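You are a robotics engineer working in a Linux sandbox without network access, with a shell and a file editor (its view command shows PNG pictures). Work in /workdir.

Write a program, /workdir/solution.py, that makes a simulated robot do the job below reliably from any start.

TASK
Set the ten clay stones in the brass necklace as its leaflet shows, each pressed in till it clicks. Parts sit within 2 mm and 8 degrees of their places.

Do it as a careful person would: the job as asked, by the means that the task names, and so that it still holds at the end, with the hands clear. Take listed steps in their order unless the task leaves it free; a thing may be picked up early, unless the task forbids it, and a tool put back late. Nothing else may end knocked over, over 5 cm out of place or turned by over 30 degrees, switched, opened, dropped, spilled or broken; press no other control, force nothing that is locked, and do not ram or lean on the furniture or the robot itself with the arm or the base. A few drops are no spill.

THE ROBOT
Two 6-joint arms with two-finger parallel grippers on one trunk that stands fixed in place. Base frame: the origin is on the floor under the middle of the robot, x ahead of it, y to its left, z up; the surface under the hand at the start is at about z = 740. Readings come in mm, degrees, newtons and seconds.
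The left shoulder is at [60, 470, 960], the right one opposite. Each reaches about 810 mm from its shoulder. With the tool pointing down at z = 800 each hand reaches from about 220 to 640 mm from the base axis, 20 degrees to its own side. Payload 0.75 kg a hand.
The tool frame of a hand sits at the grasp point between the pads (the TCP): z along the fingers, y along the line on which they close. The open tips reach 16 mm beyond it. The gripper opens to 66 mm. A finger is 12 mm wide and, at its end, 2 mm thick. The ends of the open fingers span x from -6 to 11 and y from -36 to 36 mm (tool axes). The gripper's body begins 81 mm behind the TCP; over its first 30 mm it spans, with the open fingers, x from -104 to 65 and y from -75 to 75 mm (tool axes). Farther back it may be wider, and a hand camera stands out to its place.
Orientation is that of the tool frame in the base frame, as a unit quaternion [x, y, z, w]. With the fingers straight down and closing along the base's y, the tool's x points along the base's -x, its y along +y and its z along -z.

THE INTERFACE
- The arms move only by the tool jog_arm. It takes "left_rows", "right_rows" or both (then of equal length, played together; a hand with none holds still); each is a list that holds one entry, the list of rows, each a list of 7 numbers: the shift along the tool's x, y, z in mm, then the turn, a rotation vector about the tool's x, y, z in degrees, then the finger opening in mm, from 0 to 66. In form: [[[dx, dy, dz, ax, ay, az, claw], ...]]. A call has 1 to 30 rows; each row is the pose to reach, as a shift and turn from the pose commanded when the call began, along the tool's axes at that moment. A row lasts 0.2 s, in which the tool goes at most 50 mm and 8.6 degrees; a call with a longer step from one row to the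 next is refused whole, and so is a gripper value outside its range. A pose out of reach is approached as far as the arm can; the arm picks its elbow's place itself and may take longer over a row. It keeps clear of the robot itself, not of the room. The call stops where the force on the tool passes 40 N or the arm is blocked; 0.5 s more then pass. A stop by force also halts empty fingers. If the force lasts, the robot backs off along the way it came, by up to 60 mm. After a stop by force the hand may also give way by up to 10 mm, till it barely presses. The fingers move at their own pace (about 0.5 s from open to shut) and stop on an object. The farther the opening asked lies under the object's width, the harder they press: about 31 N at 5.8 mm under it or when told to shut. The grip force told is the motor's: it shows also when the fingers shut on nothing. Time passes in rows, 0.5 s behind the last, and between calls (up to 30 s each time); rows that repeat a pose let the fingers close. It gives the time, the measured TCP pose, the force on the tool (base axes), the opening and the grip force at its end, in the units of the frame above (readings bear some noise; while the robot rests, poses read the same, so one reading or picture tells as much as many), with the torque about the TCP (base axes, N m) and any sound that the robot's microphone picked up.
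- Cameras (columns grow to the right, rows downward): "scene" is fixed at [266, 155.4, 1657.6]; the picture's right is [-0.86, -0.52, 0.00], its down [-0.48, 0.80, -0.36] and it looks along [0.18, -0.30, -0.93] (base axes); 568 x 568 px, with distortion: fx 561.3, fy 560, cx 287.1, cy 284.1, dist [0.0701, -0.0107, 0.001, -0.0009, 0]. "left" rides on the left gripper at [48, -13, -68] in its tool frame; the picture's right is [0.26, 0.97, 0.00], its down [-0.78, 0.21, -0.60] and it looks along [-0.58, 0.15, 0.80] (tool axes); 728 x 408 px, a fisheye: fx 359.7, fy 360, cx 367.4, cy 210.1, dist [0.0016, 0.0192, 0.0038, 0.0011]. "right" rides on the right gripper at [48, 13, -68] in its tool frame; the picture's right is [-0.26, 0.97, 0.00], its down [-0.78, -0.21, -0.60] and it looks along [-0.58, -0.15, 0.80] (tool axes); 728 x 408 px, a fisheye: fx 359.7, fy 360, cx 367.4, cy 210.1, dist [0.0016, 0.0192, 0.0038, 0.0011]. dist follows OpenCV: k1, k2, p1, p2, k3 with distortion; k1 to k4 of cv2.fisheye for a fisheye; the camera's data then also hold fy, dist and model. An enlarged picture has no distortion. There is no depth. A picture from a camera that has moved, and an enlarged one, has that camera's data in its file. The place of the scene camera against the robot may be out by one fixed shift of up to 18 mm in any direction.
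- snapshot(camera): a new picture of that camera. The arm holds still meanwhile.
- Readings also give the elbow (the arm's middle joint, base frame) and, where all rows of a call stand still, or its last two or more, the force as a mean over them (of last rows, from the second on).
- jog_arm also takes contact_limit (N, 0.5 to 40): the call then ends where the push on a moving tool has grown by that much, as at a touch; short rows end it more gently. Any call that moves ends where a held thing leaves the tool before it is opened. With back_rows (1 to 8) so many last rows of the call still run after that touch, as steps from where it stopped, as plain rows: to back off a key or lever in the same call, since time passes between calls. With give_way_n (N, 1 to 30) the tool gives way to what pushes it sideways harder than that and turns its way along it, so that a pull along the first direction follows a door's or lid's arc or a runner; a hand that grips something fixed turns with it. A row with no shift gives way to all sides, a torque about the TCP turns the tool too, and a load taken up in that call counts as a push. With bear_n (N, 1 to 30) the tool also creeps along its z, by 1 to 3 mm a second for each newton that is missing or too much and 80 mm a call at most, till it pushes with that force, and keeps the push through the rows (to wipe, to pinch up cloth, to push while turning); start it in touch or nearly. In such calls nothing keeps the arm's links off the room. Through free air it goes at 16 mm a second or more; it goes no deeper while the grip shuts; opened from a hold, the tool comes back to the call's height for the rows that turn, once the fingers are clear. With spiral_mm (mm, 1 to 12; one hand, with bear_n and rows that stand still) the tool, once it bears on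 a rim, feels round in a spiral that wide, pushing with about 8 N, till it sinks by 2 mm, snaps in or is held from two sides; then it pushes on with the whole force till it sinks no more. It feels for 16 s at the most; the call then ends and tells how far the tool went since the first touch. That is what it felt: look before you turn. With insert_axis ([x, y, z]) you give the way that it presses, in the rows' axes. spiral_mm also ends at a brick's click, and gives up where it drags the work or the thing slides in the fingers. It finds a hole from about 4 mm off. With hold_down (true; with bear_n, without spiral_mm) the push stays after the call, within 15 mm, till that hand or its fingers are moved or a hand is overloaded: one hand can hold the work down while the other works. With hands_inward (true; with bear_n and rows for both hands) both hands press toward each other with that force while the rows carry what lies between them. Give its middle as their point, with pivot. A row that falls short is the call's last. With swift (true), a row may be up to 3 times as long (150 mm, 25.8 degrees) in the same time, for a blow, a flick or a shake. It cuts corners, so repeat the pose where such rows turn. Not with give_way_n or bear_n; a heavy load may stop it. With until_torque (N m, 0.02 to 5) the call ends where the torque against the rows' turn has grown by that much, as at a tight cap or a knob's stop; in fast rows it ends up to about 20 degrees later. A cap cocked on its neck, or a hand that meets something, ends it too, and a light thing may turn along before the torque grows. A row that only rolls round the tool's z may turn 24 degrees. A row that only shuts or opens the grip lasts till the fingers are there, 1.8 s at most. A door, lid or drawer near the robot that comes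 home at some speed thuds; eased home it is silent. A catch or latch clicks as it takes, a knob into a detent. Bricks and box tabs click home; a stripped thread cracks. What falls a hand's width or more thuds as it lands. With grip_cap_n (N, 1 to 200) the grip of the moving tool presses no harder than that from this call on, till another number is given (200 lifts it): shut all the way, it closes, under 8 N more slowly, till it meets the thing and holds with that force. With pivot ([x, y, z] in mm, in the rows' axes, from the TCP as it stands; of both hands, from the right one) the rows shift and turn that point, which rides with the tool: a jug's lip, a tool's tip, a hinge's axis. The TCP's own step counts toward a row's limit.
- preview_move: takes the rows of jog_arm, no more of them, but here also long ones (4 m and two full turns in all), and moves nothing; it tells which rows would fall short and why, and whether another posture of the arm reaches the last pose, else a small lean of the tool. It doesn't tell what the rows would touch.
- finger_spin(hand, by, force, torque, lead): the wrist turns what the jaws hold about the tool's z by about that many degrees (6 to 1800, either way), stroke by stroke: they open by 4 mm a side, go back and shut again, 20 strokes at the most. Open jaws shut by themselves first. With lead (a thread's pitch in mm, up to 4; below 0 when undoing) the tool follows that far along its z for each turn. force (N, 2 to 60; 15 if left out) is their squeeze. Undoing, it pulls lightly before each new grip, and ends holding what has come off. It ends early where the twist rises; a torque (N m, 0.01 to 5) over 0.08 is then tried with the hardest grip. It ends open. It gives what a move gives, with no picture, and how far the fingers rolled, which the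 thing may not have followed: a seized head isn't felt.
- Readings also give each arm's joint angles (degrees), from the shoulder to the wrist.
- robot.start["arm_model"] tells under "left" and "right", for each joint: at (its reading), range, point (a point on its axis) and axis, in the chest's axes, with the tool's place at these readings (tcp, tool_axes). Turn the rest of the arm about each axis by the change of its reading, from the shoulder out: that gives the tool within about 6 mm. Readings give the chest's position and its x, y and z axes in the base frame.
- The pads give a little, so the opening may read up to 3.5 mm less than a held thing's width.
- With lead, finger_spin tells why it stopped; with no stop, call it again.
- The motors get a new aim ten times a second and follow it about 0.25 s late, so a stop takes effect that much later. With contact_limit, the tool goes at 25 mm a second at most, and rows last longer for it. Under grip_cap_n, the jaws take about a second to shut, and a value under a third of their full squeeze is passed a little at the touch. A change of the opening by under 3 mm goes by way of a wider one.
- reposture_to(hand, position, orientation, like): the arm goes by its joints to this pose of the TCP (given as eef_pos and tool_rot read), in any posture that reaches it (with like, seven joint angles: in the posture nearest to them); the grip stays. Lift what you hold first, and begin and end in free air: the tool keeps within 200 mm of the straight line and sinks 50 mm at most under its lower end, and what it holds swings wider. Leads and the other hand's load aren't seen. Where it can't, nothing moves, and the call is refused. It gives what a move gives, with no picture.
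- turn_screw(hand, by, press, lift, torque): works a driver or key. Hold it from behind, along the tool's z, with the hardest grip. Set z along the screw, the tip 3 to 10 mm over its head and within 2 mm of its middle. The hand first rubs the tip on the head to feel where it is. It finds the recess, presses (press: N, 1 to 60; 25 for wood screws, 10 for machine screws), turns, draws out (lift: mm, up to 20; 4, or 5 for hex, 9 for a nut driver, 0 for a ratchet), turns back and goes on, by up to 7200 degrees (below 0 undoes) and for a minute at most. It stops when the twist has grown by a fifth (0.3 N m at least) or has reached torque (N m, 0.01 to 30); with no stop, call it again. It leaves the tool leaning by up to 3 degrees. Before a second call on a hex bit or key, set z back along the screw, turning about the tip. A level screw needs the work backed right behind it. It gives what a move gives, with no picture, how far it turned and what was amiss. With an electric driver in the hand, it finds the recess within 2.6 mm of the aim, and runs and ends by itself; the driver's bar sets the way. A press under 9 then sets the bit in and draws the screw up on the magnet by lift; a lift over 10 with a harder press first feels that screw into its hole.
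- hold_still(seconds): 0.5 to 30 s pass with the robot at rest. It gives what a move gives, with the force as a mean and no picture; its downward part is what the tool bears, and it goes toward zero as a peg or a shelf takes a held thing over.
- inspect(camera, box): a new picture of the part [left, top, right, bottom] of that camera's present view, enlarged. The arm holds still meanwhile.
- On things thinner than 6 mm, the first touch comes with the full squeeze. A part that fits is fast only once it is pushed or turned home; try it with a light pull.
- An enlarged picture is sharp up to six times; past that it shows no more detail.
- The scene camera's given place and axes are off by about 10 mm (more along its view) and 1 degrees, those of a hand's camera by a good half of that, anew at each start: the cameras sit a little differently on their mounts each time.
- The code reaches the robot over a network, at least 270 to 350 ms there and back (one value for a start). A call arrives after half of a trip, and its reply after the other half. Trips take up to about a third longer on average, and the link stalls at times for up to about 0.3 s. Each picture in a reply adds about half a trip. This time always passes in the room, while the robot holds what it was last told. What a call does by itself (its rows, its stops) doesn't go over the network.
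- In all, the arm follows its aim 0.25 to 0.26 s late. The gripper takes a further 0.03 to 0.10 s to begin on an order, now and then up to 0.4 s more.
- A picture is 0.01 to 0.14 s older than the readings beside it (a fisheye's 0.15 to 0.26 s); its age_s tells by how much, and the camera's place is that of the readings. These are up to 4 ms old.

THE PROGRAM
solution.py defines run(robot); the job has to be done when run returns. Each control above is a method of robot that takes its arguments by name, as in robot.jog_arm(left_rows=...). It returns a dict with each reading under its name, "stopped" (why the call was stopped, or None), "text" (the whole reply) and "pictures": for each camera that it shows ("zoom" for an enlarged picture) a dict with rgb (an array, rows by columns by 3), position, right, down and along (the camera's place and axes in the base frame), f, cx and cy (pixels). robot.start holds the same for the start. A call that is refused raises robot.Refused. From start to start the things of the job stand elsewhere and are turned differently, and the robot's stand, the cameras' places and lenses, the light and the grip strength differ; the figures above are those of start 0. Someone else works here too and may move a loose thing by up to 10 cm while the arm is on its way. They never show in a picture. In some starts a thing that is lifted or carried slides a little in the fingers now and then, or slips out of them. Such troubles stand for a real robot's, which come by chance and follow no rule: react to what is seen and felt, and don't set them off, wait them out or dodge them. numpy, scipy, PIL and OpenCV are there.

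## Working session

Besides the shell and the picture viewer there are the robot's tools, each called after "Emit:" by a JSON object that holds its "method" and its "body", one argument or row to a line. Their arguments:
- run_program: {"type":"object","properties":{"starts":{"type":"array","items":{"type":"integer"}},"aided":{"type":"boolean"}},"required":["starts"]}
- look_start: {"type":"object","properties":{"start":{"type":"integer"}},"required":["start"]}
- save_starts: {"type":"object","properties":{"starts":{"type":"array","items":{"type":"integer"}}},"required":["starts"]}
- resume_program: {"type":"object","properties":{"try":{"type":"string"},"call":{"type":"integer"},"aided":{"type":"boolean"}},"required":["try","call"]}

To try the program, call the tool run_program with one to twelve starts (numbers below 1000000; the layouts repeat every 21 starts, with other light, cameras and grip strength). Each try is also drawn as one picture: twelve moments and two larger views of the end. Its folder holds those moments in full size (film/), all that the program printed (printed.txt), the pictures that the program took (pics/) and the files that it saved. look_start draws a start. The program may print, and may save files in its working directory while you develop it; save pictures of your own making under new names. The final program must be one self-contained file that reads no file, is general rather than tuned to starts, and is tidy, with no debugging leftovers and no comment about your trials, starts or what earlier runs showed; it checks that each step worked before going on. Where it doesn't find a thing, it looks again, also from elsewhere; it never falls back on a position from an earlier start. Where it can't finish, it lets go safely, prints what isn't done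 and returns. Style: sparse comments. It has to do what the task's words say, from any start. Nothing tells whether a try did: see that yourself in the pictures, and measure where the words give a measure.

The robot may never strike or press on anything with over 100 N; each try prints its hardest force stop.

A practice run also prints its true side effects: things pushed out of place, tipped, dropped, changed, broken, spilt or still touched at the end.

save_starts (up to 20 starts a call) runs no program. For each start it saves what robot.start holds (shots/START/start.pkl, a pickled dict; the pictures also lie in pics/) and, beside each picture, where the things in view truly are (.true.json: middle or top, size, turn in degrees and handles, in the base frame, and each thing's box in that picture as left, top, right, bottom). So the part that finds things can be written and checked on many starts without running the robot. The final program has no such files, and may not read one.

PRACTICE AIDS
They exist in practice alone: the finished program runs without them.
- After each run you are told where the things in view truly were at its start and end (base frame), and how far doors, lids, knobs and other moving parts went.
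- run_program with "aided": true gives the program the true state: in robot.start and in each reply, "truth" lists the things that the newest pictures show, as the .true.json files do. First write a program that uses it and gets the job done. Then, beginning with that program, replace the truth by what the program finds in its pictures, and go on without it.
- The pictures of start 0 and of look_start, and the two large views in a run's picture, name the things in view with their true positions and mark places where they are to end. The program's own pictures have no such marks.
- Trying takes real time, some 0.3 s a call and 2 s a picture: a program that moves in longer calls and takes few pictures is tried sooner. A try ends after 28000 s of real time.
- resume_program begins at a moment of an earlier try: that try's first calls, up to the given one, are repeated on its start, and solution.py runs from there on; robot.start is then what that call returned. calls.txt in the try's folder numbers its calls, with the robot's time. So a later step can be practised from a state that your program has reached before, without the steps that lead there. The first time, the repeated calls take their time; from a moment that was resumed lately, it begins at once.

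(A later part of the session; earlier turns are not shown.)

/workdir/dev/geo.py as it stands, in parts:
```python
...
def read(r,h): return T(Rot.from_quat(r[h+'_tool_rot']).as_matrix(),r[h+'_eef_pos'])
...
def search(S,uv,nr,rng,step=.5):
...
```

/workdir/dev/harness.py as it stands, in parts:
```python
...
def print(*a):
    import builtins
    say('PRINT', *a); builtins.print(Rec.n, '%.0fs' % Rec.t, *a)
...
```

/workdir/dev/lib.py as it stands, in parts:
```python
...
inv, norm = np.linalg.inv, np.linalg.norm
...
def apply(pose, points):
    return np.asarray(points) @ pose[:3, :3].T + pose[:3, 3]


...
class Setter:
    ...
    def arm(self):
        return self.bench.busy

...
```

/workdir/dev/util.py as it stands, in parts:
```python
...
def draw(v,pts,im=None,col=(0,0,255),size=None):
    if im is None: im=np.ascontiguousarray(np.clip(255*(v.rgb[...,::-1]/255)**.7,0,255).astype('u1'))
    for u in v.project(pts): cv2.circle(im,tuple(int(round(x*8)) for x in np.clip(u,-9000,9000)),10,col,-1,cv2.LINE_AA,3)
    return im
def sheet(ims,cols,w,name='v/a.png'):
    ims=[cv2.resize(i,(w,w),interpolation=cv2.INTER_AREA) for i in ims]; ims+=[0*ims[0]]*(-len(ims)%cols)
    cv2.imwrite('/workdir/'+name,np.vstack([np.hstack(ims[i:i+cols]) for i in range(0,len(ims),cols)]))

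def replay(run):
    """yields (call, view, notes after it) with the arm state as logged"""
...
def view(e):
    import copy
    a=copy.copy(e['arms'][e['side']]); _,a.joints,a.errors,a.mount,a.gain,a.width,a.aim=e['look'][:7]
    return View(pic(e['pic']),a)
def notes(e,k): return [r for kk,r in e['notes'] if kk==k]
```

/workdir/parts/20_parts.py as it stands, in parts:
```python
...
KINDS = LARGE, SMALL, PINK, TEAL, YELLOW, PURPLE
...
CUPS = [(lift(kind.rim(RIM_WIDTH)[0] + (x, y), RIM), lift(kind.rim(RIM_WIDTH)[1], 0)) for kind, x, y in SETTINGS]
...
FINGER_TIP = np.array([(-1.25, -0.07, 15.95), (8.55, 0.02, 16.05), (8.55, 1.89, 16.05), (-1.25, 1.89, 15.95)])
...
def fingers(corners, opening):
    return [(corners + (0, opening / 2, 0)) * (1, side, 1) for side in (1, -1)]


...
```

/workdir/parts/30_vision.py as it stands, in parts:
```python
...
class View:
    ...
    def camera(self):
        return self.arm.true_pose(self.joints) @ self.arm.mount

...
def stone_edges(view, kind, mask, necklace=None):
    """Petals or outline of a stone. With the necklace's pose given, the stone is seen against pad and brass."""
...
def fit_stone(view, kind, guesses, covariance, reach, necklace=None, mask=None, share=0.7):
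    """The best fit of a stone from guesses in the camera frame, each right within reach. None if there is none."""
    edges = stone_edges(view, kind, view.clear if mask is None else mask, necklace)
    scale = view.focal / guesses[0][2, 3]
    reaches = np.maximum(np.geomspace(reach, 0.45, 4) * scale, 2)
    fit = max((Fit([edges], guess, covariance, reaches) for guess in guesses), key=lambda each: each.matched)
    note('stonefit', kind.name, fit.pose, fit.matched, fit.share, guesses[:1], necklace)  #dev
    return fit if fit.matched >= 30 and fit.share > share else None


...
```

```bash
cd /workdir; grep -A75 "hop purple" runs/012_start16/said.txt | head -75 | cut -c1-170; echo; grep -B8 -A22 "not at its setting" runs/012_start25/said.txt | cut -c1-200;  grep -B3 -A8 "not where" runs/012_start25/said.txt | cut -c1-200; echo;  grep -B4 -A3 "not where" runs/012_start5/said.txt | cut -c1-200
```

```text
269 431s hop purple teardrop 9 right cost 5.9 18 28 0 9
274 445s stones [('purpl', 248.8, 140.7, 737.4, -72.9, 0.1)]
276 448s pick 119 0.99 [-0.08 -0.09  0.31 -0.09 -0.1   0.14] miss [-1.61  0.    0.43  0.25 -0.65  0.15] h -1.1
277 449s width 21.2 22.999124230475942
279 454s held (74, 0.99, [ 0.04, -0.05,  0.77,  0.33, -0.56, 13.06]))
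279 454s rel [-0.36  2.63 27.54  0.95 -0.76 13.5 ] neck 117 0.97 [ 1.09 -0.63  0.03  0.08 -0.21 -0.2 ]
281 457s held (74, 0.99, [ 0.02,  0.09,  0.42,  0.11, -0.06, -0.13]))
281 457s rel [-0.47  1.31  9.2  -0.75  1.12  0.46] neck 88 0.88 [-0.06 -0.26 -0.59  0.09 -0.11 -0.19]
283 459s held (74, 0.99, [-0.02,  0.02,  0.15, -0.08, -0.06,  0.29]))
283 459s rel [ 0.67 -1.37  7.86 -1.26  0.78  0.86] neck 93 0.85 [ 0.33 -0.16 -0.72  0.06 -0.06 -0.16]
285 461s held (74, 0.99, [-0.03,  0.06,  0.25, -0.01, -0.04,  0.2 ]))
285 461s rel [ 0.23  0.26  7.36 -1.01  0.91  0.34] neck 100 0.91 [ 0.25 -0.01 -0.43  0.13 -0.1  -0.04]
287 463s held (74, 0.99, [-0.01,  0.06,  0.58,  0.03, -0.05,  0.09]))
287 463s rel [-0.01  0.41  5.16 -0.52  1.04  0.44] neck 98 0.88 [ 0.24 -0.01 -0.4   0.1  -0.09 -0.07]
289 465s held (76, 1.0, [-0.  ,  0.06,  0.6 , -0.07, -0.08,  0.05]))
289 465s rel [-0.08  0.37  4.98 -0.06  1.24  0.26] neck 101 0.86 [ 0.12 -0.18 -0.3   0.05 -0.1  -0.08]
291 467s held (75, 0.99, [ 0.01,  0.07,  0.51, -0.1 , -0.16,  0.  ]))
291 467s rel [-0.26  0.17  5.04 -0.13  1.27  0.2 ] neck 97 0.89 [ 0.14 -0.17 -0.37  0.07 -0.09 -0.03]
293 469s held (76, 1.0, [ 0.01,  0.07,  0.54, -0.08, -0.11, -0.03]))
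293 469s rel [-0.26  0.17  5.03 -0.11  1.27  0.2 ] neck 97 0.89 [ 0.15 -0.18 -0.37  0.07 -0.09 -0.04]
295 470s held (75, 0.99, [-0.02,  0.05,  0.08,  0.06,  0.05,  0.18]))
295 470s rel [-1.47 -2.04 16.25 -0.66  1.61  0.68] neck 93 0.84 [-0.   -0.31 -0.65  0.06 -0.08 -0.25]
297 472s held (73, 0.95, [-0.04, -0.01,  0.07,  0.  , -0.08,  0.05]))
297 472s rel [ 0.79  0.74  9.76 -0.08  0.82  0.06] neck 94 0.83 [-0.16  0.04 -0.68  0.02 -0.06  0.07]
299 474s held (76, 1.0, [ 0.  ,  0.03,  0.16, -0.1 , -0.06, -0.14]))
299 474s rel [-0.4   0.04  8.61 -0.34  0.98  0.02] neck 94 0.9 [-0.26  0.11 -0.09  0.09 -0.07  0.13]
301 476s held (76, 1.0, [-0.02,  0.02,  0.26, -0.07, -0.04, -0.  ]))
301 476s rel [ 0.13  0.03  5.22 -0.06  0.78  0.51] neck 99 0.9 [-0.01 -0.17 -0.44  0.07 -0.09  0.04]
303 478s held (72, 0.97, [-0.03,  0.02,  0.33, -0.04,  0.04, -0.04]))
303 478s rel [ 0.18  0.18  5.13 -0.07  0.76  0.43] neck 104 0.93 [ 0.05 -0.06 -0.44  0.08 -0.09  0.02]
305 480s held (72, 0.97, [-0.03,  0.01,  0.3 , -0.06,  0.04, -0.06]))
305 480s rel [ 0.19  0.19  5.11 -0.06  0.75  0.46] neck 102 0.92 [ 0.04 -0.1  -0.54  0.09 -0.09 -0.03]
307 482s held (73, 0.99, [-0.03,  0.01,  0.3 , -0.02,  0.02, -0.02]))
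307 482s rel [ 0.2   0.23  5.12 -0.03  0.75  0.48] neck 103 0.93 [ 0.03 -0.07 -0.53  0.07 -0.1  -0.06]
309 484s held (75, 0.99, [-0.01,  0.01,  0.04,  0.05,  0.02, -0.03]))
309 484s rel [-0.46 -0.85 16.54 -0.01  0.75  0.61] neck 100 0.91 [ 0.04  0.07 -0.35  0.07 -0.07 -0.11]
311 486s held (76, 1.0, [ 0.01,  0.03,  0.16, -0.1 , -0.07, -0.05]))
311 486s rel [-0.1   0.25  9.21  0.13  0.45 -0.15] neck 99 0.9 [ 0.13  0.12 -0.35  0.08 -0.05  0.05]
313 488s held (76, 1.0, [ 0.  ,  0.01,  0.07, -0.21, -0.15, -0.15]))
313 488s rel [-0.13 -0.67  4.94 -0.09  0.43 -0.03] neck 93 0.87 [ 0.17 -0.   -0.37  0.1  -0.08  0.02]
315 490s held (76, 1.0, [ 0.  ,  0.02,  0.1 , -0.12, -0.14, -0.15]))
315 490s rel [-0.11 -0.49  4.97  0.11  0.53  0.05] neck 97 0.92 [ 0.28 -0.03 -0.13  0.06 -0.08 -0.07]
317 492s held (76, 1.0, [-0.01,  0.01,  0.1 , -0.14, -0.08, -0.11]))
317 492s rel [-0.1  -0.43  5.    0.07  0.62 -0.09] neck 97 0.91 [ 0.3   0.15 -0.05  0.1  -0.09 -0.11]
319 494s held (76, 1.0, [-0.  ,  0.02,  0.09, -0.11, -0.12, -0.12]))
319 494s rel [-0.09 -0.41  5.01  0.26  0.81 -0.09] neck 97 0.92 [ 0.14  0.26 -0.3   0.08 -0.08 -0.22]
320 496s PRINT Trying again: the purple teardrop stone did not enter its setting.
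323 502s held (76, 0.99, [ 0.11, -0.11, -0.36,  0.1 , -0.29, -0.24]))
323 502s down [ 3.97 -2.37 18.63 -0.42 -1.05  0.23]
325 504s held (76, 0.99, [ 0.08, -0.16, -0.27, -0.68,  0.19, -0.21]))
325 504s down [ 1.34  0.2   1.24  0.11 -0.13 -0.38]
327 508s hop purple teardrop 9 right cost 5.9 18 28 0 9
329 510s stones [('purpl', 247.8, 140.8, 738.1, -74.4, 0.1)]
331 512s pick 119 0.99 [-0.08 -0.03  0.31 -0.1  -0.13  0.07] miss [ 2.19  3.39 -2.45 -0.36  0.13 -0.32] h 3.2
333 514s pick 120 1.0 [-0.16  0.    0.09 -0.12 -0.11  0.07] miss [-1.26 -0.46  0.71  0.61 -0.07 -0.06] h -1.2
334 516s width 21.6 22.999124230475942
336 521s held (77, 1.0, [-0.26, -0.11,  0.87, -0.03,  0.03,  0.66]))
336 521s rel [-3.11  0.96 26.47 -0.15  0.51  0.05] neck 127 0.94 [ 0.03 -0.23  0.56  0.12 -0.18  0.42]
338 523s held (76, 0.99, [-0.06,  0.02,  0.11, -0.05,  0.11, -0.2 ]))
338 523s rel [ 0.06  0.49  9.59 -0.1  -0.38  0.44] neck 112 0.97 [ 0.05  0.01  0.09  0.19 -0.16  0.11]
340 525s held (76, 1.0, [-0.06, -0.02,  0.2 ,  0.1 ,  0.17, -0.11]))
340 525s rel [ 0.41  0.66  4.98  0.11 -0.47  0.66] neck 109 0.88 [ 0.06  0.13  0.18  0.18 -0.17 -0.08]
342 527s held (76, 1.0, [-0.04, -0.01,  0.26,  0.1 ,  0.1 , -0.16]))
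342 527s rel [ 0.42  0.66  4.89  0.13 -0.46  0.64] neck 110 0.89 [ 0.02  0.16  0.17  0.19 -0.17 -0.09]
344 529s held (76, 1.0, [-0.05, -0.02,  0.21,  0.11,  0.16, -0.12]))
344 529s rel [ 0.41  0.66  4.89  0.15 -0.43  0.61] neck 110 0.88 [ 0.09  0.18  0.17  0.19 -0.17 -0.1 ]
346 531s held (76, 1.0, [-0.05, -0.02,  0.2 ,  0.07,  0.14, -0.14]))
346 531s rel [ 0.41  0.67  4.88  0.19 -0.43  0.61] neck 111 0.89 [ 0.07  0.17  0.15  0.17 -0.17 -0.12]
348 533s held (76, 0.99, [-0.03, -0.01,  0.02, -0.02,  0.01, -0.11]))
348 533s rel [ 0.67  0.13 16.55  0.06 -0.46  0.4 ] neck 120 0.88 [ 0.05  0.02  0.01  0.13 -0.21 -0.03]
350 535s held (76, 0.99, [-0.02,  0.03,  0.11, -0.01,  0.07, -0.06]))
350 535s rel [-0.27  0.53 10.84 -0.09 -0.46 -0.11] neck 108 0.94 [ 0.1   0.19  0.18  0.19 -0.16  0.09]
352 537s held (77, 1.0, [-0.02,  0.03, -0.  ,  0.03,  0.13, -0.05]))
352 537s rel [-0.83 -0.74  7.1  -0.22 -0.28  0.39] neck 104 0.9 [ 0.05  0.01  0.2   0.19 -0.15 -0.04]
354 539s held (76, 0.99, [-0.02,  0.03,  0.19, -0.17,  0.07, -0.02]))

212 328s rel [-0.7   0.95  4.42 -1.17 -0.4   1.04] neck 108 0.76 [ 0.04  0.22  0.23  0.06 -0.03 -0.13]
214 330s held (56, 1.0, [-0.14,  0.05,  0.11,  0.54,  0.59, -0.08]))
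214 330s rel [-0.57  1.03  4.12 -1.35 -0.43  0.47] neck 109 0.77 [ 0.21  0.2   0.02  0.05 -0.01 -0.06]
216 332s held (56, 1.0, [-0.13,  0.05,  0.14,  0.53,  0.55, -0.12]))
216 332s rel [-0.6   1.05  4.08 -1.53 -0.6   0.65] neck 111 0.78 [-0.04  0.21  0.24  0.06 -0.   -0.11]
218 334s held (56, 1.0, [-0.13,  0.06,  0.1 ,  0.55,  0.47, -0.18]))
218 334s rel [-0.52  0.94  4.1  -1.67 -0.51  0.8 ] neck 110 0.77 [-0.05  0.46  0.15  0.05 -0.   -0.1 ]
221 337s seated None neck 213 0.76 [ 1.02  4.24 -0.41  0.11 -0.21  1.23]
221 337s PRINT Trying again: the teal oval stone is not at its setting.
225 348s stones [('teal ', 505.8, 35.5, 754.1, 137.6, 0.0)]
225 348s hop teal oval 5 left cost 50.9 180 -20 180 5
227 351s stones [('teal ', 505.1, 35.5, 754.7, 137.8, 0.0)]
229 353s pick 106 0.88 [ 0.28 -0.24  0.43  0.07  0.06 -0.15] miss [-0.44  0.68 -0.51 -0.12  0.15  0.2 ] h 0.6
230 355s width 14.5 15.9987411579815
232 359s held (70, 0.97, [-0.35, -0.13,  0.93,  0.03, -0.43, -0.08]))
232 359s rel [ 0.31 -0.03 24.9   0.17 -0.35 -0.06] neck 142 0.97 [ 0.96  0.23  0.37  0.03  0.03 -0.04]
234 361s held (72, 1.0, [ 0.26,  0.02,  0.31, -0.1 , -0.  ,  0.23]))
234 361s rel [ 0.57  0.33  9.59  0.23 -0.38  0.13] neck 157 0.91 [-0.01  0.25  0.48  0.07 -0.03 -0.17]
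236 363s held (70, 0.99, [-0.15, -0.  , -0.03,  0.39, -0.06,  0.74]))
236 363s rel [-0.07 -0.3   2.62 -0.21 -0.18 -0.46] neck 151 0.85 [-0.24  0.31  0.23  0.13 -0.03  0.11]
239 367s seated (119, 0.99, [-0.22, -0.12,  1.55,  0.69,  0.41, -0.89])) neck 177 0.95 [-0.18 -0.1   0.21  0.05 -0.01  0.25]
241 370s    !! snap None
242 371s press 8 [-0.5, 2.6, 12.6] [0.78 0.23 0.71]
243 373s SET 5 ['snap']
243 373s hop yellow round 7 left cost 2.7 261 -24 72 7
246 382s stones [('yello', 444.4, 210.7, 740.3, 7.5, 0.1)]
246 382s PRINT Trying again: the yellow round stone is not where it was.
247 384s hop yellow round 7 left cost 2.8 27 -24 306 7
250 394s stones []
250 394s PRINT Trying again: the yellow round stone is not where it was.
254 402s stones [('yello', 408.1, 193.1, 740.0, -1.1, 0.0)]
243 373s SET 5 ['snap']
243 373s hop yellow round 7 left cost 2.7 261 -24 72 7
246 382s stones [('yello', 444.4, 210.7, 740.3, 7.5, 0.1)]
246 382s PRINT Trying again: the yellow round stone is not where it was.
247 384s hop yellow round 7 left cost 2.8 27 -24 306 7
250 394s stones []
250 394s PRINT Trying again: the yellow round stone is not where it was.
254 402s stones [('yello', 408.1, 193.1, 740.0, -1.1, 0.0)]
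254 402s hop yellow round 7 left cost 2.8 36 -24 297 7
257 409s stones [('yello', 407.9, 192.3, 740.7, -5.2, 0.1)]
259 411s pick 120 1.0 [ 0.43  0.49 -0.47  0.12 -0.14  2.86] miss [ 0.7  -0.86 -2.97  1.23  0.06  2.56] h 2.4
261 413s pick 120 1.0 [ 0.09  0.56 -0.34  0.14 -0.16  0.83] miss [ 0.35  0.17  0.08  0.23 -0.47 -1.3 ] h -0.2
262 415s width 13.5 14.99942884596257
264 420s held (46, 0.71, [ 1.  ,  1.32, -0.5 ,  0.4 ,  1.62,  0.16]))
264 420s rel [-2.91  2.05 16.33  0.28  2.2   0.17] neck 140 0.79 [0.06 0.23 0.01 0.09 0.09 0.3 ]

80 120s press 6 [8.5, 9.7, 4.8] [0.26 0.01 0.11]
81 122s SET 2 ['snap']
81 122s hop small daisy 1 left cost 0.9 0 -12 288 1
84 131s stones [('pink ', 458.0, 75.9, 739.4, 4.8, 0.1), ('purpl', 408.4, 91.4, 739.5, -96.2, 0.1)]
84 131s PRINT Trying again: the small daisy stone is not where it was.
87 137s stones [('small', 390.0, 130.6, 739.3, 1.5, 0.1), ('teal ', 280.9, 71.9, 737.4, 64.7, 0.0), ('purpl', 408.7, 91.4, 739.1, -96.3, 0.0)]
87 137s hop small daisy 1 left cost 1.2 0 -12 288 1
89 141s stones [('small', 389.5, 129.9, 739.1, 1.5, 0.1), ('purpl', 407.6, 90.9, 739.8, -96.4, 0.1)]
--
204 281s press 8 [-1.7, -2.2, 11.8] [2.47 1.8  0.33]
205 283s SET 6 ['snap']
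205 283s hop teal oval 5 right cost 22.8 180 36 0 5
207 287s stones []
207 287s PRINT Trying again: the teal oval stone is not where it was.
211 297s stones [('teal ', 234.8, -39.1, 736.3, 113.2, 0.1)]
211 297s hop teal oval 5 right cost 41.0 180 36 0 5
214 305s stones []
214 305s PRINT Trying again: the teal oval stone is not where it was.
218 315s stones [('teal ', 234.8, -39.0, 736.5, 112.9, 0.1)]
218 315s hop teal oval 5 right cost 41.9 180 36 0 5
221 323s stones []
221 323s PRINT Trying again: the teal oval stone is not where it was.
225 333s stones [('teal ', 234.6, -38.8, 736.2, 113.1, 0.1)]
225 333s hop teal oval 5 right cost 42.2 180 36 0 5
228 341s stones [('teal ', 232.8, -38.5, 735.5, 111.9, 0.2)]
```

```bash
cd /workdir/dev; cat > t20.py <<'E'
from util import *
ims=[]; cache={}
for a in sys.argv[1:]:
    run,cs=a.split(':'); L,V=replay(run)
    for c in map(int,cs.split(',')):
        e=V[c]; v=view(e); im=draw(v,np.zeros((0,3)))
        for r in notes(e,'neckfit')[-1:]:
            draw(v,apply(r[0],np.vstack([c_ for c_,_ in CUPS])),im); print(c,'neck',r[1:4])
        for r in notes(e,'stonefit'):
            k=[k for k in KINDS if k.name==r[0]][0]
            p=stone_edges(v,k,v.clear,r[5]).shape(r[1])[0]; draw(v,apply(r[1],p),im,(0,255,0)); print(c,r[0],r[2],round(r[3],2))
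        for f in fingers(FINGER_TIP,v.opening): draw(v,apply(inv(v.arm.mount),f),im,(255,255,0))
        cv2.putText(im,f'{run} {c}',(10,30),0,.8,(255,255,255),2); ims.append(im)
sheet(ims,3,640)
E
python3 t20.py 012_start9:161,189 012_start16:293,346 012_start25:218,221 012_start5:207,228 012_start19:32; cd ..; grep -B16 "^149 " runs/012_start9/said.txt | cut -c1-170;  grep -A30 "^503" runs/012_start16/said.txt | grep -v held| cut -c1-170
```

```text
161 neck (177, np.float64(0.8119266055045872), array([ 0.22,  0.35, -0.18,  0.1 , -0.14,  0.07]))
161 pink square 76 1.0
189 neck (184, np.float64(0.8070175438596491), array([ 0.18,  0.44, -0.23,  0.12, -0.08,  0.07]))
189 pink square 77 1.0
293 neck (97, np.float64(0.8899082568807339), array([ 0.15, -0.18, -0.37,  0.07, -0.09, -0.04]))
293 purple teardrop 76 1.0
346 neck (111, np.float64(0.888), array([ 0.07,  0.17,  0.15,  0.17, -0.17, -0.12]))
346 purple teardrop 76 1.0
218 neck (110, np.float64(0.7746478873239436), array([-0.05,  0.46,  0.15,  0.05, -0.  , -0.1 ]))
218 teal oval 56 1.0
221 neck (213, np.float64(0.7607142857142857), array([ 1.02,  4.24, -0.41,  0.11, -0.21,  1.23]))
221 teal oval 40 0.43
221 teal oval 30 0.25
207 teal oval 115 0.96
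228 teal oval 120 1.0
32 small daisy 42 0.35
32 small daisy 71 0.59
32 small daisy 45 0.38
32 small daisy 74 0.62
32 small daisy 46 0.78
32 teal oval 106 0.88
32 yellow round 120 1.0
124 198s    !! snap None
125 198s held (67, 0.87, [-0.41, -0.07,  0.5 ,  0.63, -0.62, -0.3 ]))
125 198s rel [-0.32 -0.13  2.46 -0.78 -0.23  0.29] neck 113 0.93 [ 0.31 -0.61 -0.13 -0.   -0.01 -0.4 ]
128 201s seated (119, 0.99, [ 0.32, -0.14,  0.16, -1.71, -1.83, -0.75])) neck 366 0.94 [ 0.21 -0.69  0.17 -0.09  0.01 -0.41]
131 205s press 8 [0.4, 0.4, 12.7] [ 0.01 -0.89  1.19]
132 207s press 6 [-6.3, 6.5, 18.6] [ 0.17 -0.93  1.14]
133 208s press 6 [6.5, -6.6, 28.0] [ 0.28 -0.86  1.04]
136 211s seated (120, 1.0, [ 0.24, -0.14,  0.26, -1.48, -1.84, -0.56])) neck 440 0.95 [-0.06  0.21  0.32 -0.03  0.01  0.08]
136 211s SET 3 []
136 211s hop pink square 4 right cost 1.2 0 -16 90 4
140 223s stones [('pink ', 612.6, -283.3, 738.9, 5.5, 0.1)]
142 225s pick 120 1.0 [-0.22  0.09  0.26 -0.09 -0.19  0.08] miss [-3.96 -1.09 -1.85  0.02 -0.28 -0.06] h 2.9
144 227s pick 120 1.0 [-0.16  0.14  0.3  -0.08 -0.22  0.13] miss [-0.17 -0.19  1.1  -0.32  0.45  0.13] h -1.0
145 228s width 17.9 18.999683961432623
147 234s held (75, 0.99, [ 0.66,  0.  ,  1.4 , -0.16, -0.48,  0.67]))
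147 234s rel [ 0.07 -2.16 25.37 -0.08  0.14  0.51] neck 278 0.87 [-1.23 -0.06 -0.39  0.05 -0.58 -0.05]
149 235s held (77, 1.0, [ 0.02, -0.12, -0.02, -0.37, -0.14, -0.9 ]))
149 235s rel [-1.09 -0.3   8.27  0.55  0.54  0.16] neck 186 0.79 [-0.42  0.23 -0.56  0.13 -0.17  0.07]
503 709s PRINT Trying again: the purple teardrop stone did not enter its setting.
506 715s down [ 1.45  1.85 20.77  0.01 -0.45 -0.03]
508 717s down [ 0.74  0.4   1.61 -0.34 -0.18 -0.21]
510 718s down [ 0.56  0.44  1.6  -0.29 -0.13 -0.09]
512 720s down [ 0.3   0.21  1.59 -0.26 -0.    0.08]
514 722s down [ 0.23  0.2   1.6  -0.33  0.05  0.04]
517 728s hop purple teardrop 9 right cost 5.9 18 28 0 9
519 730s stones [('purpl', 247.5, 142.5, 738.3, -73.5, 0.1)]
521 732s pick 119 0.99 [ 0.02  0.22  0.21 -0.05 -0.12  0.13] miss [-0.28 -1.12 -0.87  0.18 -0.21  0.23] h 0.6
522 734s width 21.5 22.999124230475942
524 739s rel [-0.18 -0.1  26.29 -0.12  0.28 -0.25] neck 126 0.95 [ 0.14  0.11  0.3   0.09 -0.18  0.07]
526 741s rel [ 0.67 -0.4   8.65 -0.15  0.05  0.01] neck 115 0.97 [ 0.04 -0.    0.2   0.17 -0.17 -0.01]
528 743s rel [-0.16  0.36  8.63 -0.    0.26 -0.18] neck 110 0.95 [ 0.35  0.16  0.05  0.17 -0.15  0.1 ]
530 745s rel [0.17 0.63 4.5  0.38 0.12 0.21] neck 116 0.93 [ 0.09  0.02 -0.06  0.14 -0.16 -0.17]
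532 747s rel [ 0.05  0.16  3.44  0.1   0.13 -0.1 ] neck 113 0.93 [ 0.15 -0.06  0.06  0.17 -0.16 -0.18]
535 751s seated (120, 1.0, [ 0.04,  0.29,  2.83, -0.32,  0.01, -0.31])) neck 248 0.91 [ 0.04  0.09  0.02  0.08 -0.27 -0.15]
537 754s    !! snap None
538 755s press 8 [0.7, 3.5, 17.4] [0.69 1.66 2.08]
539 757s SET 9 ['snap']
541 761s necklace right (869, 0.9) [396.39 -51.91  -4.37]
541 761s review 0 (192, 1.0, [ 0.03, -0.02, -0.05,  0.04, -0.41, -0.54]))
```

View /workdir/v/a.png

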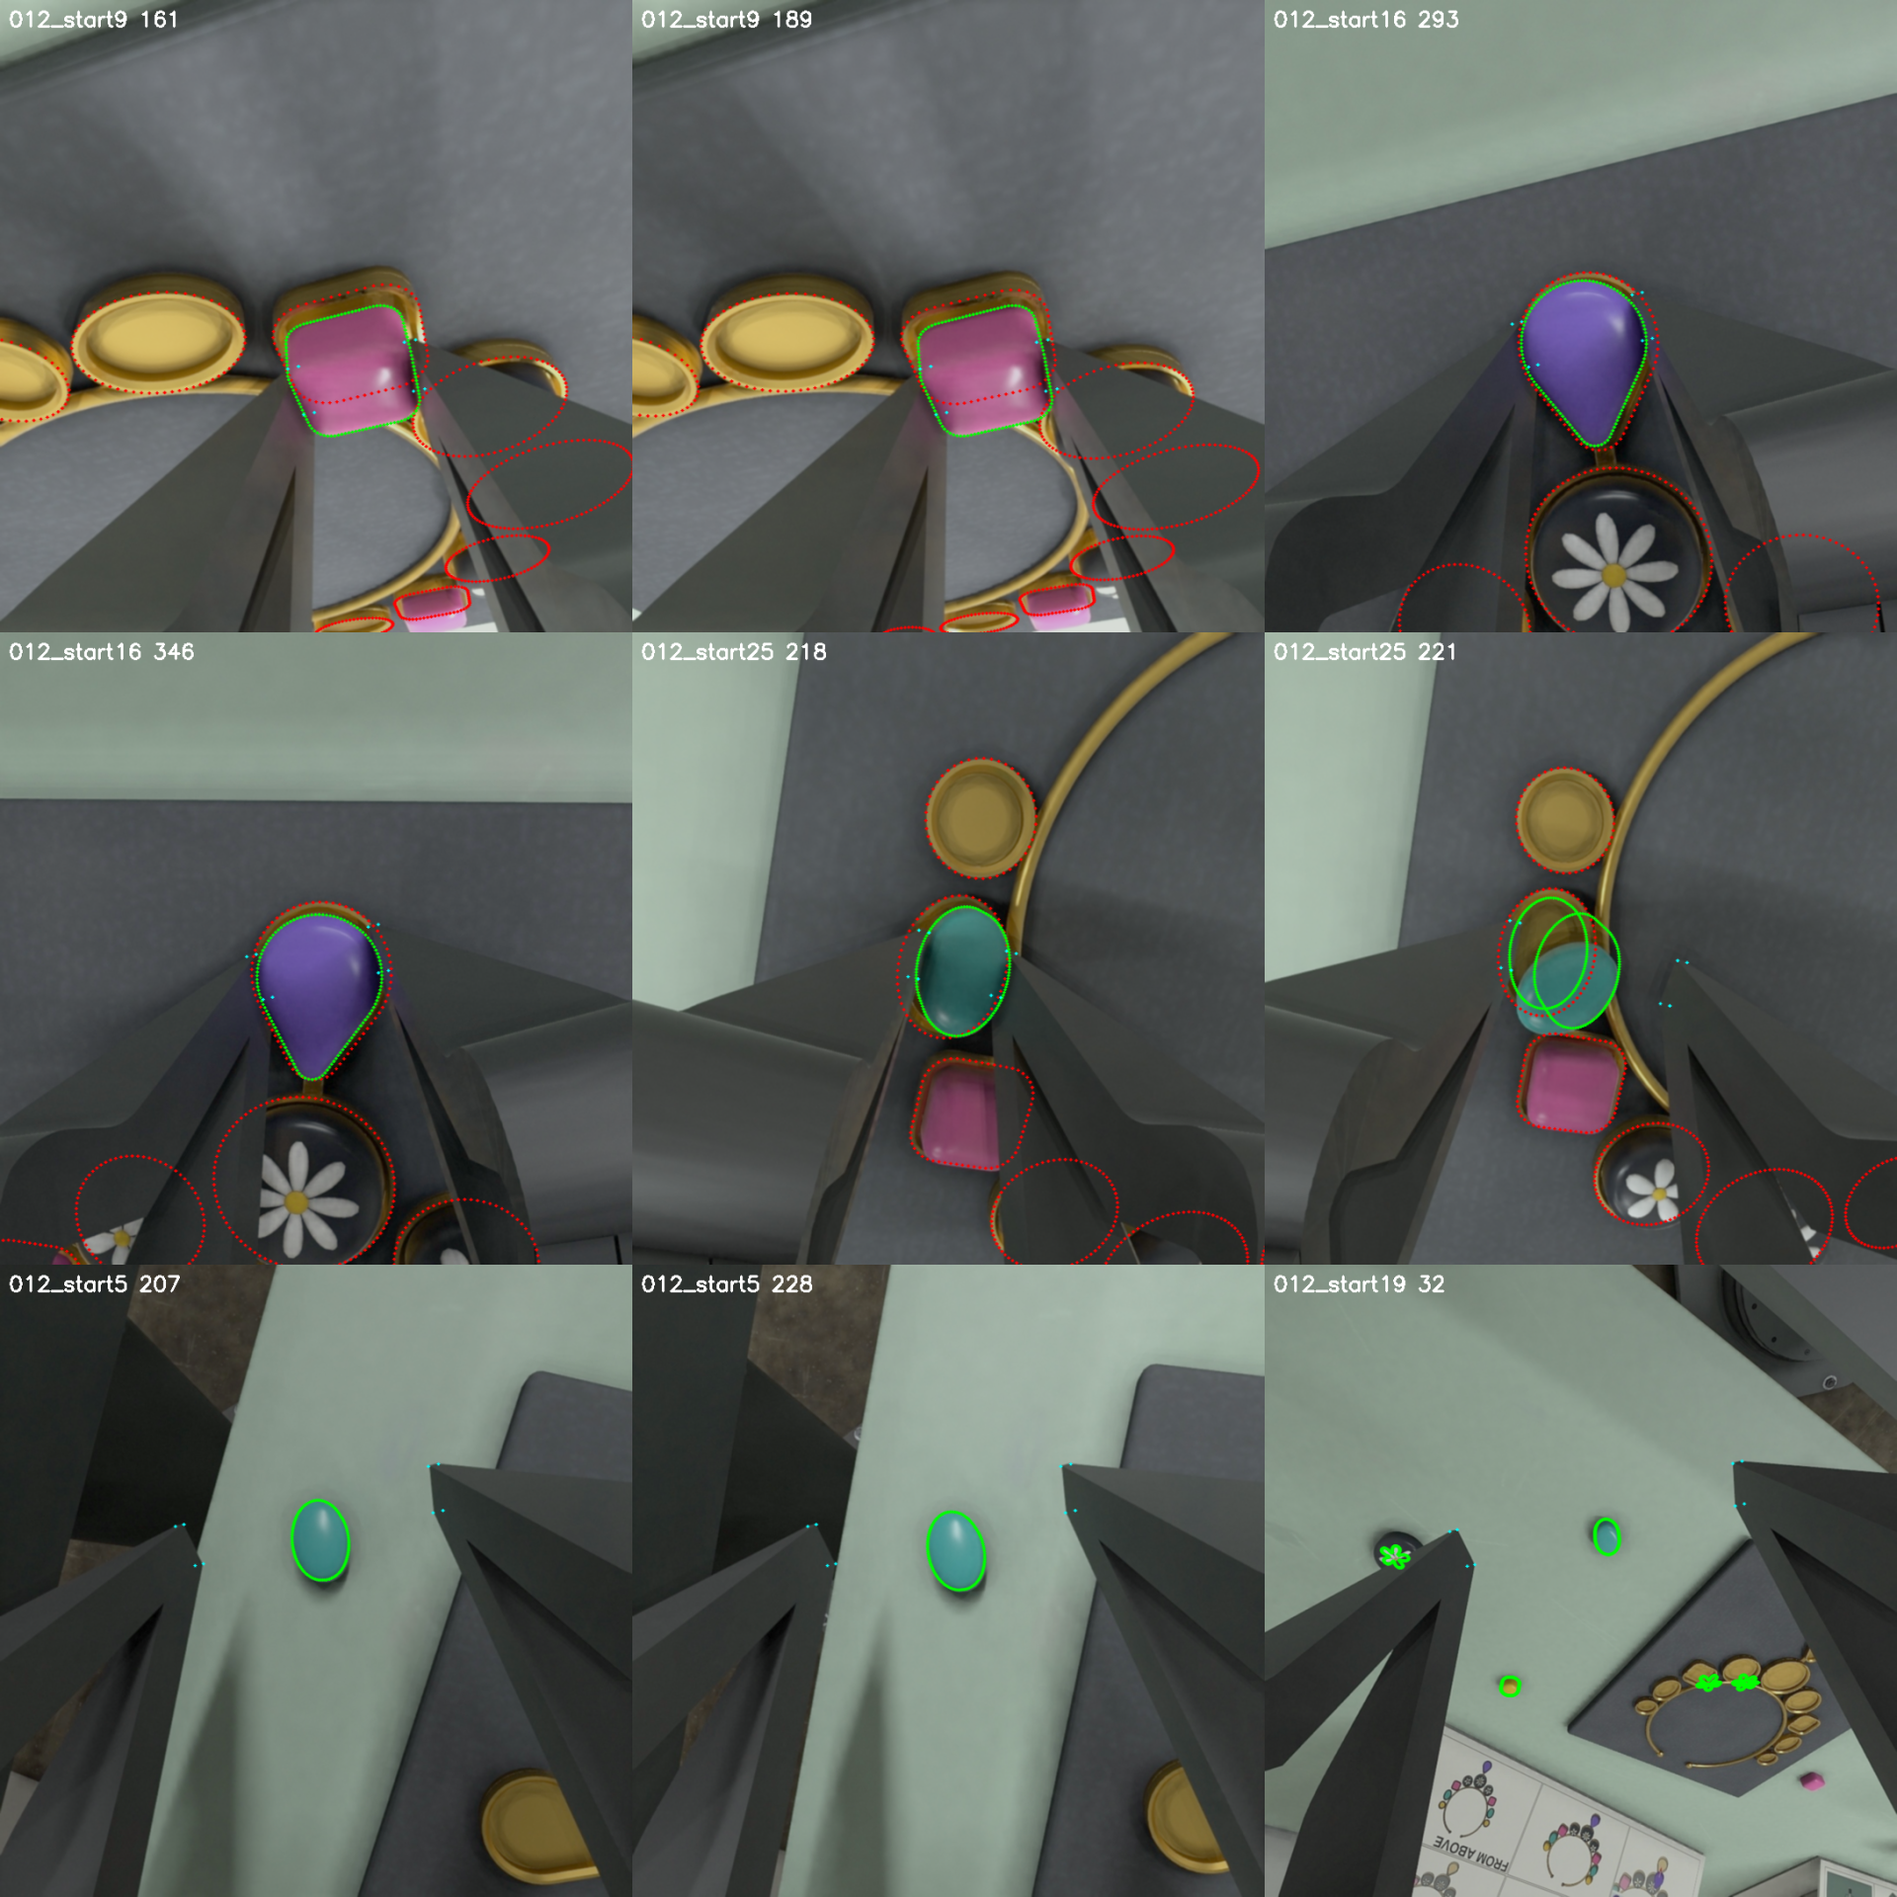

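```bash
cd /workdir/dev; cat > t29.py <<'E'
from util import *
import re
for run in sys.argv[1:]:
    L,V=replay(run); said=open(glob.glob(f'/workdir/runs/{run}*/said.txt')[0]).read().split('\n')
    def tiph(v,pose):
        T=np.vstack(fingers(FINGER_TIP,v.opening)); return apply(inv(pose)@inv(v.arm.mount),T)[:,2].min()
    for i,l in enumerate(said):
        if ' width ' not in l: continue
        cp=int(said[i-1].split()[0]); v=view(V[cp]); f=notes(V[cp],'stonefit')[-1]
        kin=apply(v.camera@inv(v.arm.mount),np.vstack(fingers(FINGER_TIP,v.opening)))[:,2].min()-740
        hop=[x for x in said[:i] if ' hop ' in x][-1].split()
        rest=said[i+1:]; end=next(j for j,x in enumerate(rest) if re.search('seated|PRINT|hop',x))
        hs=[int(x.split()[0]) for x in rest[:end] if ' held ' in x]; rel=[x for x in rest[:end] if ' rel ' in x]
        H=[tiph(view(V[c]),notes(V[c],'stonefit')[0][1]) for c in hs[:3]]
        z=[re.findall(r'-?\d+\.\d*',x.split('rel')[1])[2] for x in rel[-3:]]
        se=re.findall(r'-?\d+\.\d*',rest[end].split('[')[1])[2] if 'seated (' in rest[end] else rest[end].split('PRINT')[-1][-25:]
        print(run[-7:],cp,f[0][:6],v.arm.side[0],'pitch',hop[-3].rjust(3),'kin %.1f pick %.1f'%(kin,tiph(v,f[1])),'held',np.array(H).round(1),'z',z,len(rel),se)
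E
python3 t29.py 012_start1 012_start9 012_start16 012_start5 012_start25
```

```text
_start9 41 large  r pitch   0 kin 2.0 pick 3.1 held [2.9 3.  3. ] z ['10.03', '7.91', '3.02'] 6 0.96
_start9 67 small  r pitch   8 kin 2.9 pick 4.4 held [4.4 4.4 4.4] z ['7.35', '6.72', '2.66'] 4 0.89
_start9 94 small  l pitch  -8 kin 2.3 pick 2.5 held [1.9 1.7 1.7] z ['20.1', '10.09', '3.57'] 3 0.95
_start9 117 pink s l pitch  -8 kin 4.1 pick 3.9 held [3.6 3.5 3. ] z ['19.07', '8.24', '2.46'] 3 0.16
_start9 144 pink s r pitch -16 kin 1.6 pick 2.4 held [1.1 1.  0.9] z ['5.2', '5.16', '5.17'] 22 id not enter its setting.
_start9 210 pink s r pitch -12 kin 5.3 pick 4.4 held [3.6 3.5 3.4] z ['8.35', '7.23', '3.62'] 4 2.07
_start9 232 teal o r pitch   0 kin 2.8 pick 2.6 held [1.8 1.5 1.5] z ['7.24', '6.84', '4.03'] 5 1.56
_start9 262 teal o l pitch -12 kin 3.5 pick 3.2 held [2.9 2.5 2.9] z ['22.02', '9.72', '2.59'] 3 1.23
_start9 282 yellow l pitch -16 kin 5.2 pick 4.4 held [4.8 5.1 5. ] z ['12.15', '6.15', '3.1'] 4 1.29
_start9 310 yellow r pitch   0 kin 3.5 pick 3.6 held [3.9 2.1 2.1] z ['10.65', '8.68', '3.36'] 4 0.58
_start9 334 purple l pitch   8 kin 3.4 pick 3.4 held [2.4 2.3 2.4] z ['8.08', '4.64', '3.29'] 4 2.01
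start16 41 large  r pitch   4 kin 2.2 pick 2.9 held [2.9 3.  2.9] z ['7.81', '3.75', '3.18'] 5 0.35
start16 65 small  r pitch   8 kin 1.1 pick 2.9 held [3.1 3.2 3.3] z ['6.2', '5.89', '3.89'] 5 0.69
start16 91 small  l pitch   0 kin 3.2 pick 4.2 held [3.9 3.8 3.9] z ['19.31', '7.61', '1.91'] 3 0.54
start16 111 pink s l pitch   8 kin 2.9 pick 3.3 held [5.  5.1 5.2] z ['18.48', '8.08', '3.36'] 3 1.9
start16 136 pink s r pitch -12 kin 3.5 pick 3.9 held [6.3 6.3 6.4] z ['24.04', '9.25', '3.96'] 3 1.39
start16 173 teal o l pitch   0 kin 4.3 pick 4.1 held [3.4 3.3 3.2] z ['6.81', '6.2', '3.53'] 4 1.26
start16 199 teal o r pitch  24 kin 0.7 pick 4.4 held [ 3.3 -0.  -0.5] z ['6.81', '6.68', '3.65'] 5 2.26
start16 224 yellow r pitch   4 kin 3.1 pick 3.5 held [3.8 3.7 3.9] z ['6.18', '5.69', '2.37'] 5 0.42
start16 251 yellow l pitch  -8 kin 4.2 pick 3.9 held [3.9 3.9 3.9] z ['9.76', '6.72', '2.82'] 5 1.47
start16 276 purple r pitch  28 kin -0.0 pick 2.4 held [2.4 1.1 1.4] z ['4.97', '5.', '5.01'] 21 id not enter its setting.
start16 333 purple r pitch  28 kin 0.4 pick 2.3 held [1.5 1.4 1.3] z ['4.96', '5.', '4.99'] 23 id not enter its setting.
start16 394 purple r pitch  28 kin 0.6 pick 2.4 held [1.5 1.3 1.2] z ['5.16', '5.16', '5.17'] 25 id not enter its setting.
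start16 461 purple r pitch  28 kin 0.6 pick 2.3 held [1.4 1.1 1. ] z ['5.21', '5.18', '5.17'] 20 id not enter its setting.
start16 521 purple r pitch  28 kin 2.6 pick 4.2 held [3.2 2.9 2.9] z ['8.63', '4.5', '3.44'] 5 2.83
_start5 38 large  r pitch   8 kin 2.4 pick 3.5 held [3.2 3.2 3.2] z ['9.62', '9.37', '2.07'] 6 0.63
_start5 64 small  r pitch   8 kin 2.2 pick 3.8 held [3.5 3.4 3.3] z ['6.73', '6.68', '2.77'] 4 0.78
_start5 93 small  l pitch -12 kin 4.4 pick 4.6 held [4.6 4.6 4.6] z ['8.99', '7.18', '2.91'] 4 1.26
_start5 117 pink s l pitch -12 kin 4.2 pick 4.1 held [3.6 3.6 3.6] z ['8.12', '7.82', '3.75'] 11 2.12
_start5 157 pink s r pitch   0 kin 2.8 pick 2.4 held [2.2 1.9 3.1] z ['26.12', '9.28', '3.24'] 3 1.57
_start5 187 teal o r pitch  -8 kin 0.9 pick 2.0 held [3.1 2.9 2.9] z ['6.61', '6.48', '2.99'] 5 1.55
_start5 232 teal o r pitch  36 kin 0.5 pick 4.2 held [3.3 1.1 1.3] z ['4.39', '4.38', '4.37'] 22 2.13
_start5 293 yellow r pitch   0 kin 4.2 pick 4.5 held [4.1 4.1 4.2] z ['19.34', '8.23', '2.88'] 3 0.93
_start5 313 yellow r pitch  16 kin 1.9 pick 3.3 held [3.5 3.6 3.7] z ['7.96', '4.82', '2.67'] 10 0.14
_start5 354 purple l pitch -20 kin 5.1 pick 4.5 held [4.2 4.1 4.1] z ['8.19', '5.88', '3.19'] 4 1.94
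start25 37 large  r pitch  -4 kin 1.9 pick 3.0 held [3. 3. 3.] z ['7.51', '7.09', '3.02'] 6 1.11
start25 63 small  r pitch   0 kin 2.3 pick 3.6 held [3.2 3.1 3.1] z ['19.88', '8.61', '2.32'] 3 1.13
start25 85 small  l pitch -16 kin 3.5 pick 3.3 held [2.8 2.6 2.6] z ['10.24', '7.33', '3.17'] 4 1.15
start25 106 pink s l pitch  16 kin 3.4 pick 3.6 held [2.2 2.  2. ] z ['7.09', '4.51', '3.73'] 5 1.76
start25 131 pink s r pitch   0 kin 2.5 pick 3.5 held [2.9 2.8 2.8] z ['8.98', '8.86', '2.97'] 4 1.56
start25 151 teal o r pitch   4 kin 2.7 pick 4.0 held [3.5 3.3 3.4] z ['6.19', '5.65', '2.88'] 5 1.58
start25 178 teal o l pitch  20 kin 1.1 pick 4.0 held [2.4 0.4 0.4] z ['4.12', '4.08', '4.1'] 19  -0.41  0.11 -0.21  1.23]
start25 229 teal o l pitch -20 kin 19.3 pick 4.1 held [3.2 2.9 3.2] z ['24.9', '9.59', '2.62'] 3 1.55
start25 261 yellow l pitch -24 kin 3.4 pick 3.1 held [3.  3.7 3.7] z ['5.02', '5.4', '2.4'] 5 1.18
start25 287 yellow r pitch -12 kin 4.1 pick 4.2 held [4.1 4.  3.9] z ['6.39', '6.48', '4.'] 4 1.06
start25 313 purple l pitch -24 kin 3.7 pick 3.1 held [4.2 4.3 4.2] z ['6.42', '6.81', '3.68'] 4 1.79
```

```bash
cd /workdir && ls && ls parts dev runs && wc -l parts/* && cat build.sh
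```

```text
__pycache__
build.sh
dev
mont.py
parts
parts_v0
pics
runs
shots
solution.py
start0
v
dev:
all.json
base0.py
e1.py
e2.py
geo.py
harness.py
kin.pkl
lib.py
mounts.pkl
neck.pkl
prof.pkl
prof2.pkl
stones.pkl
t1.py
t10.py
t11.py
t12.py
t13.py
t14.py
t15.py
t16.py
t17.py
t18.py
t19.py
t2.py
t20.py
t21.py
t22.py
t23.py
t24.py
t25.py
t26.py
t27.py
t28.py
t29.py
t3.py
t4.py
t5.py
t6.py
t7.py
t8.py
t9.py
util.py

parts:
10_geometry.py
20_parts.py
30_vision.py
40_arm.py
50_necklace.py
60_plan.py
70_bench.py
80_job.py

runs:
002_start1
003_start4
004_start4
005_start1
006_start1
007_start1
008_start16
008_start4
008_start9
009_start4
010_start4
011_start4
012_start1
012_start16
012_start19
012_start25
012_start5
012_start9
   85 parts/10_geometry.py
  111 parts/20_parts.py
  299 parts/30_vision.py
  232 parts/40_arm.py
   90 parts/50_necklace.py
  105 parts/60_plan.py
  144 parts/70_bench.py
  353 parts/80_job.py
 1419 total
#!/bin/bash
# build.sh [extra files...]; with no extra files the dev lines are stripped
cd /workdir
if [ $# -eq 0 ]; then cat parts/*.py | grep -v '#dev$' > solution.py; else cat parts/*.py "$@" > solution.py; fi
(cat parts/*.py; echo 'def note(*a): pass'; echo 'def say(*a): pass') > dev/lib.py; python3 -m py_compile solution.py
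```

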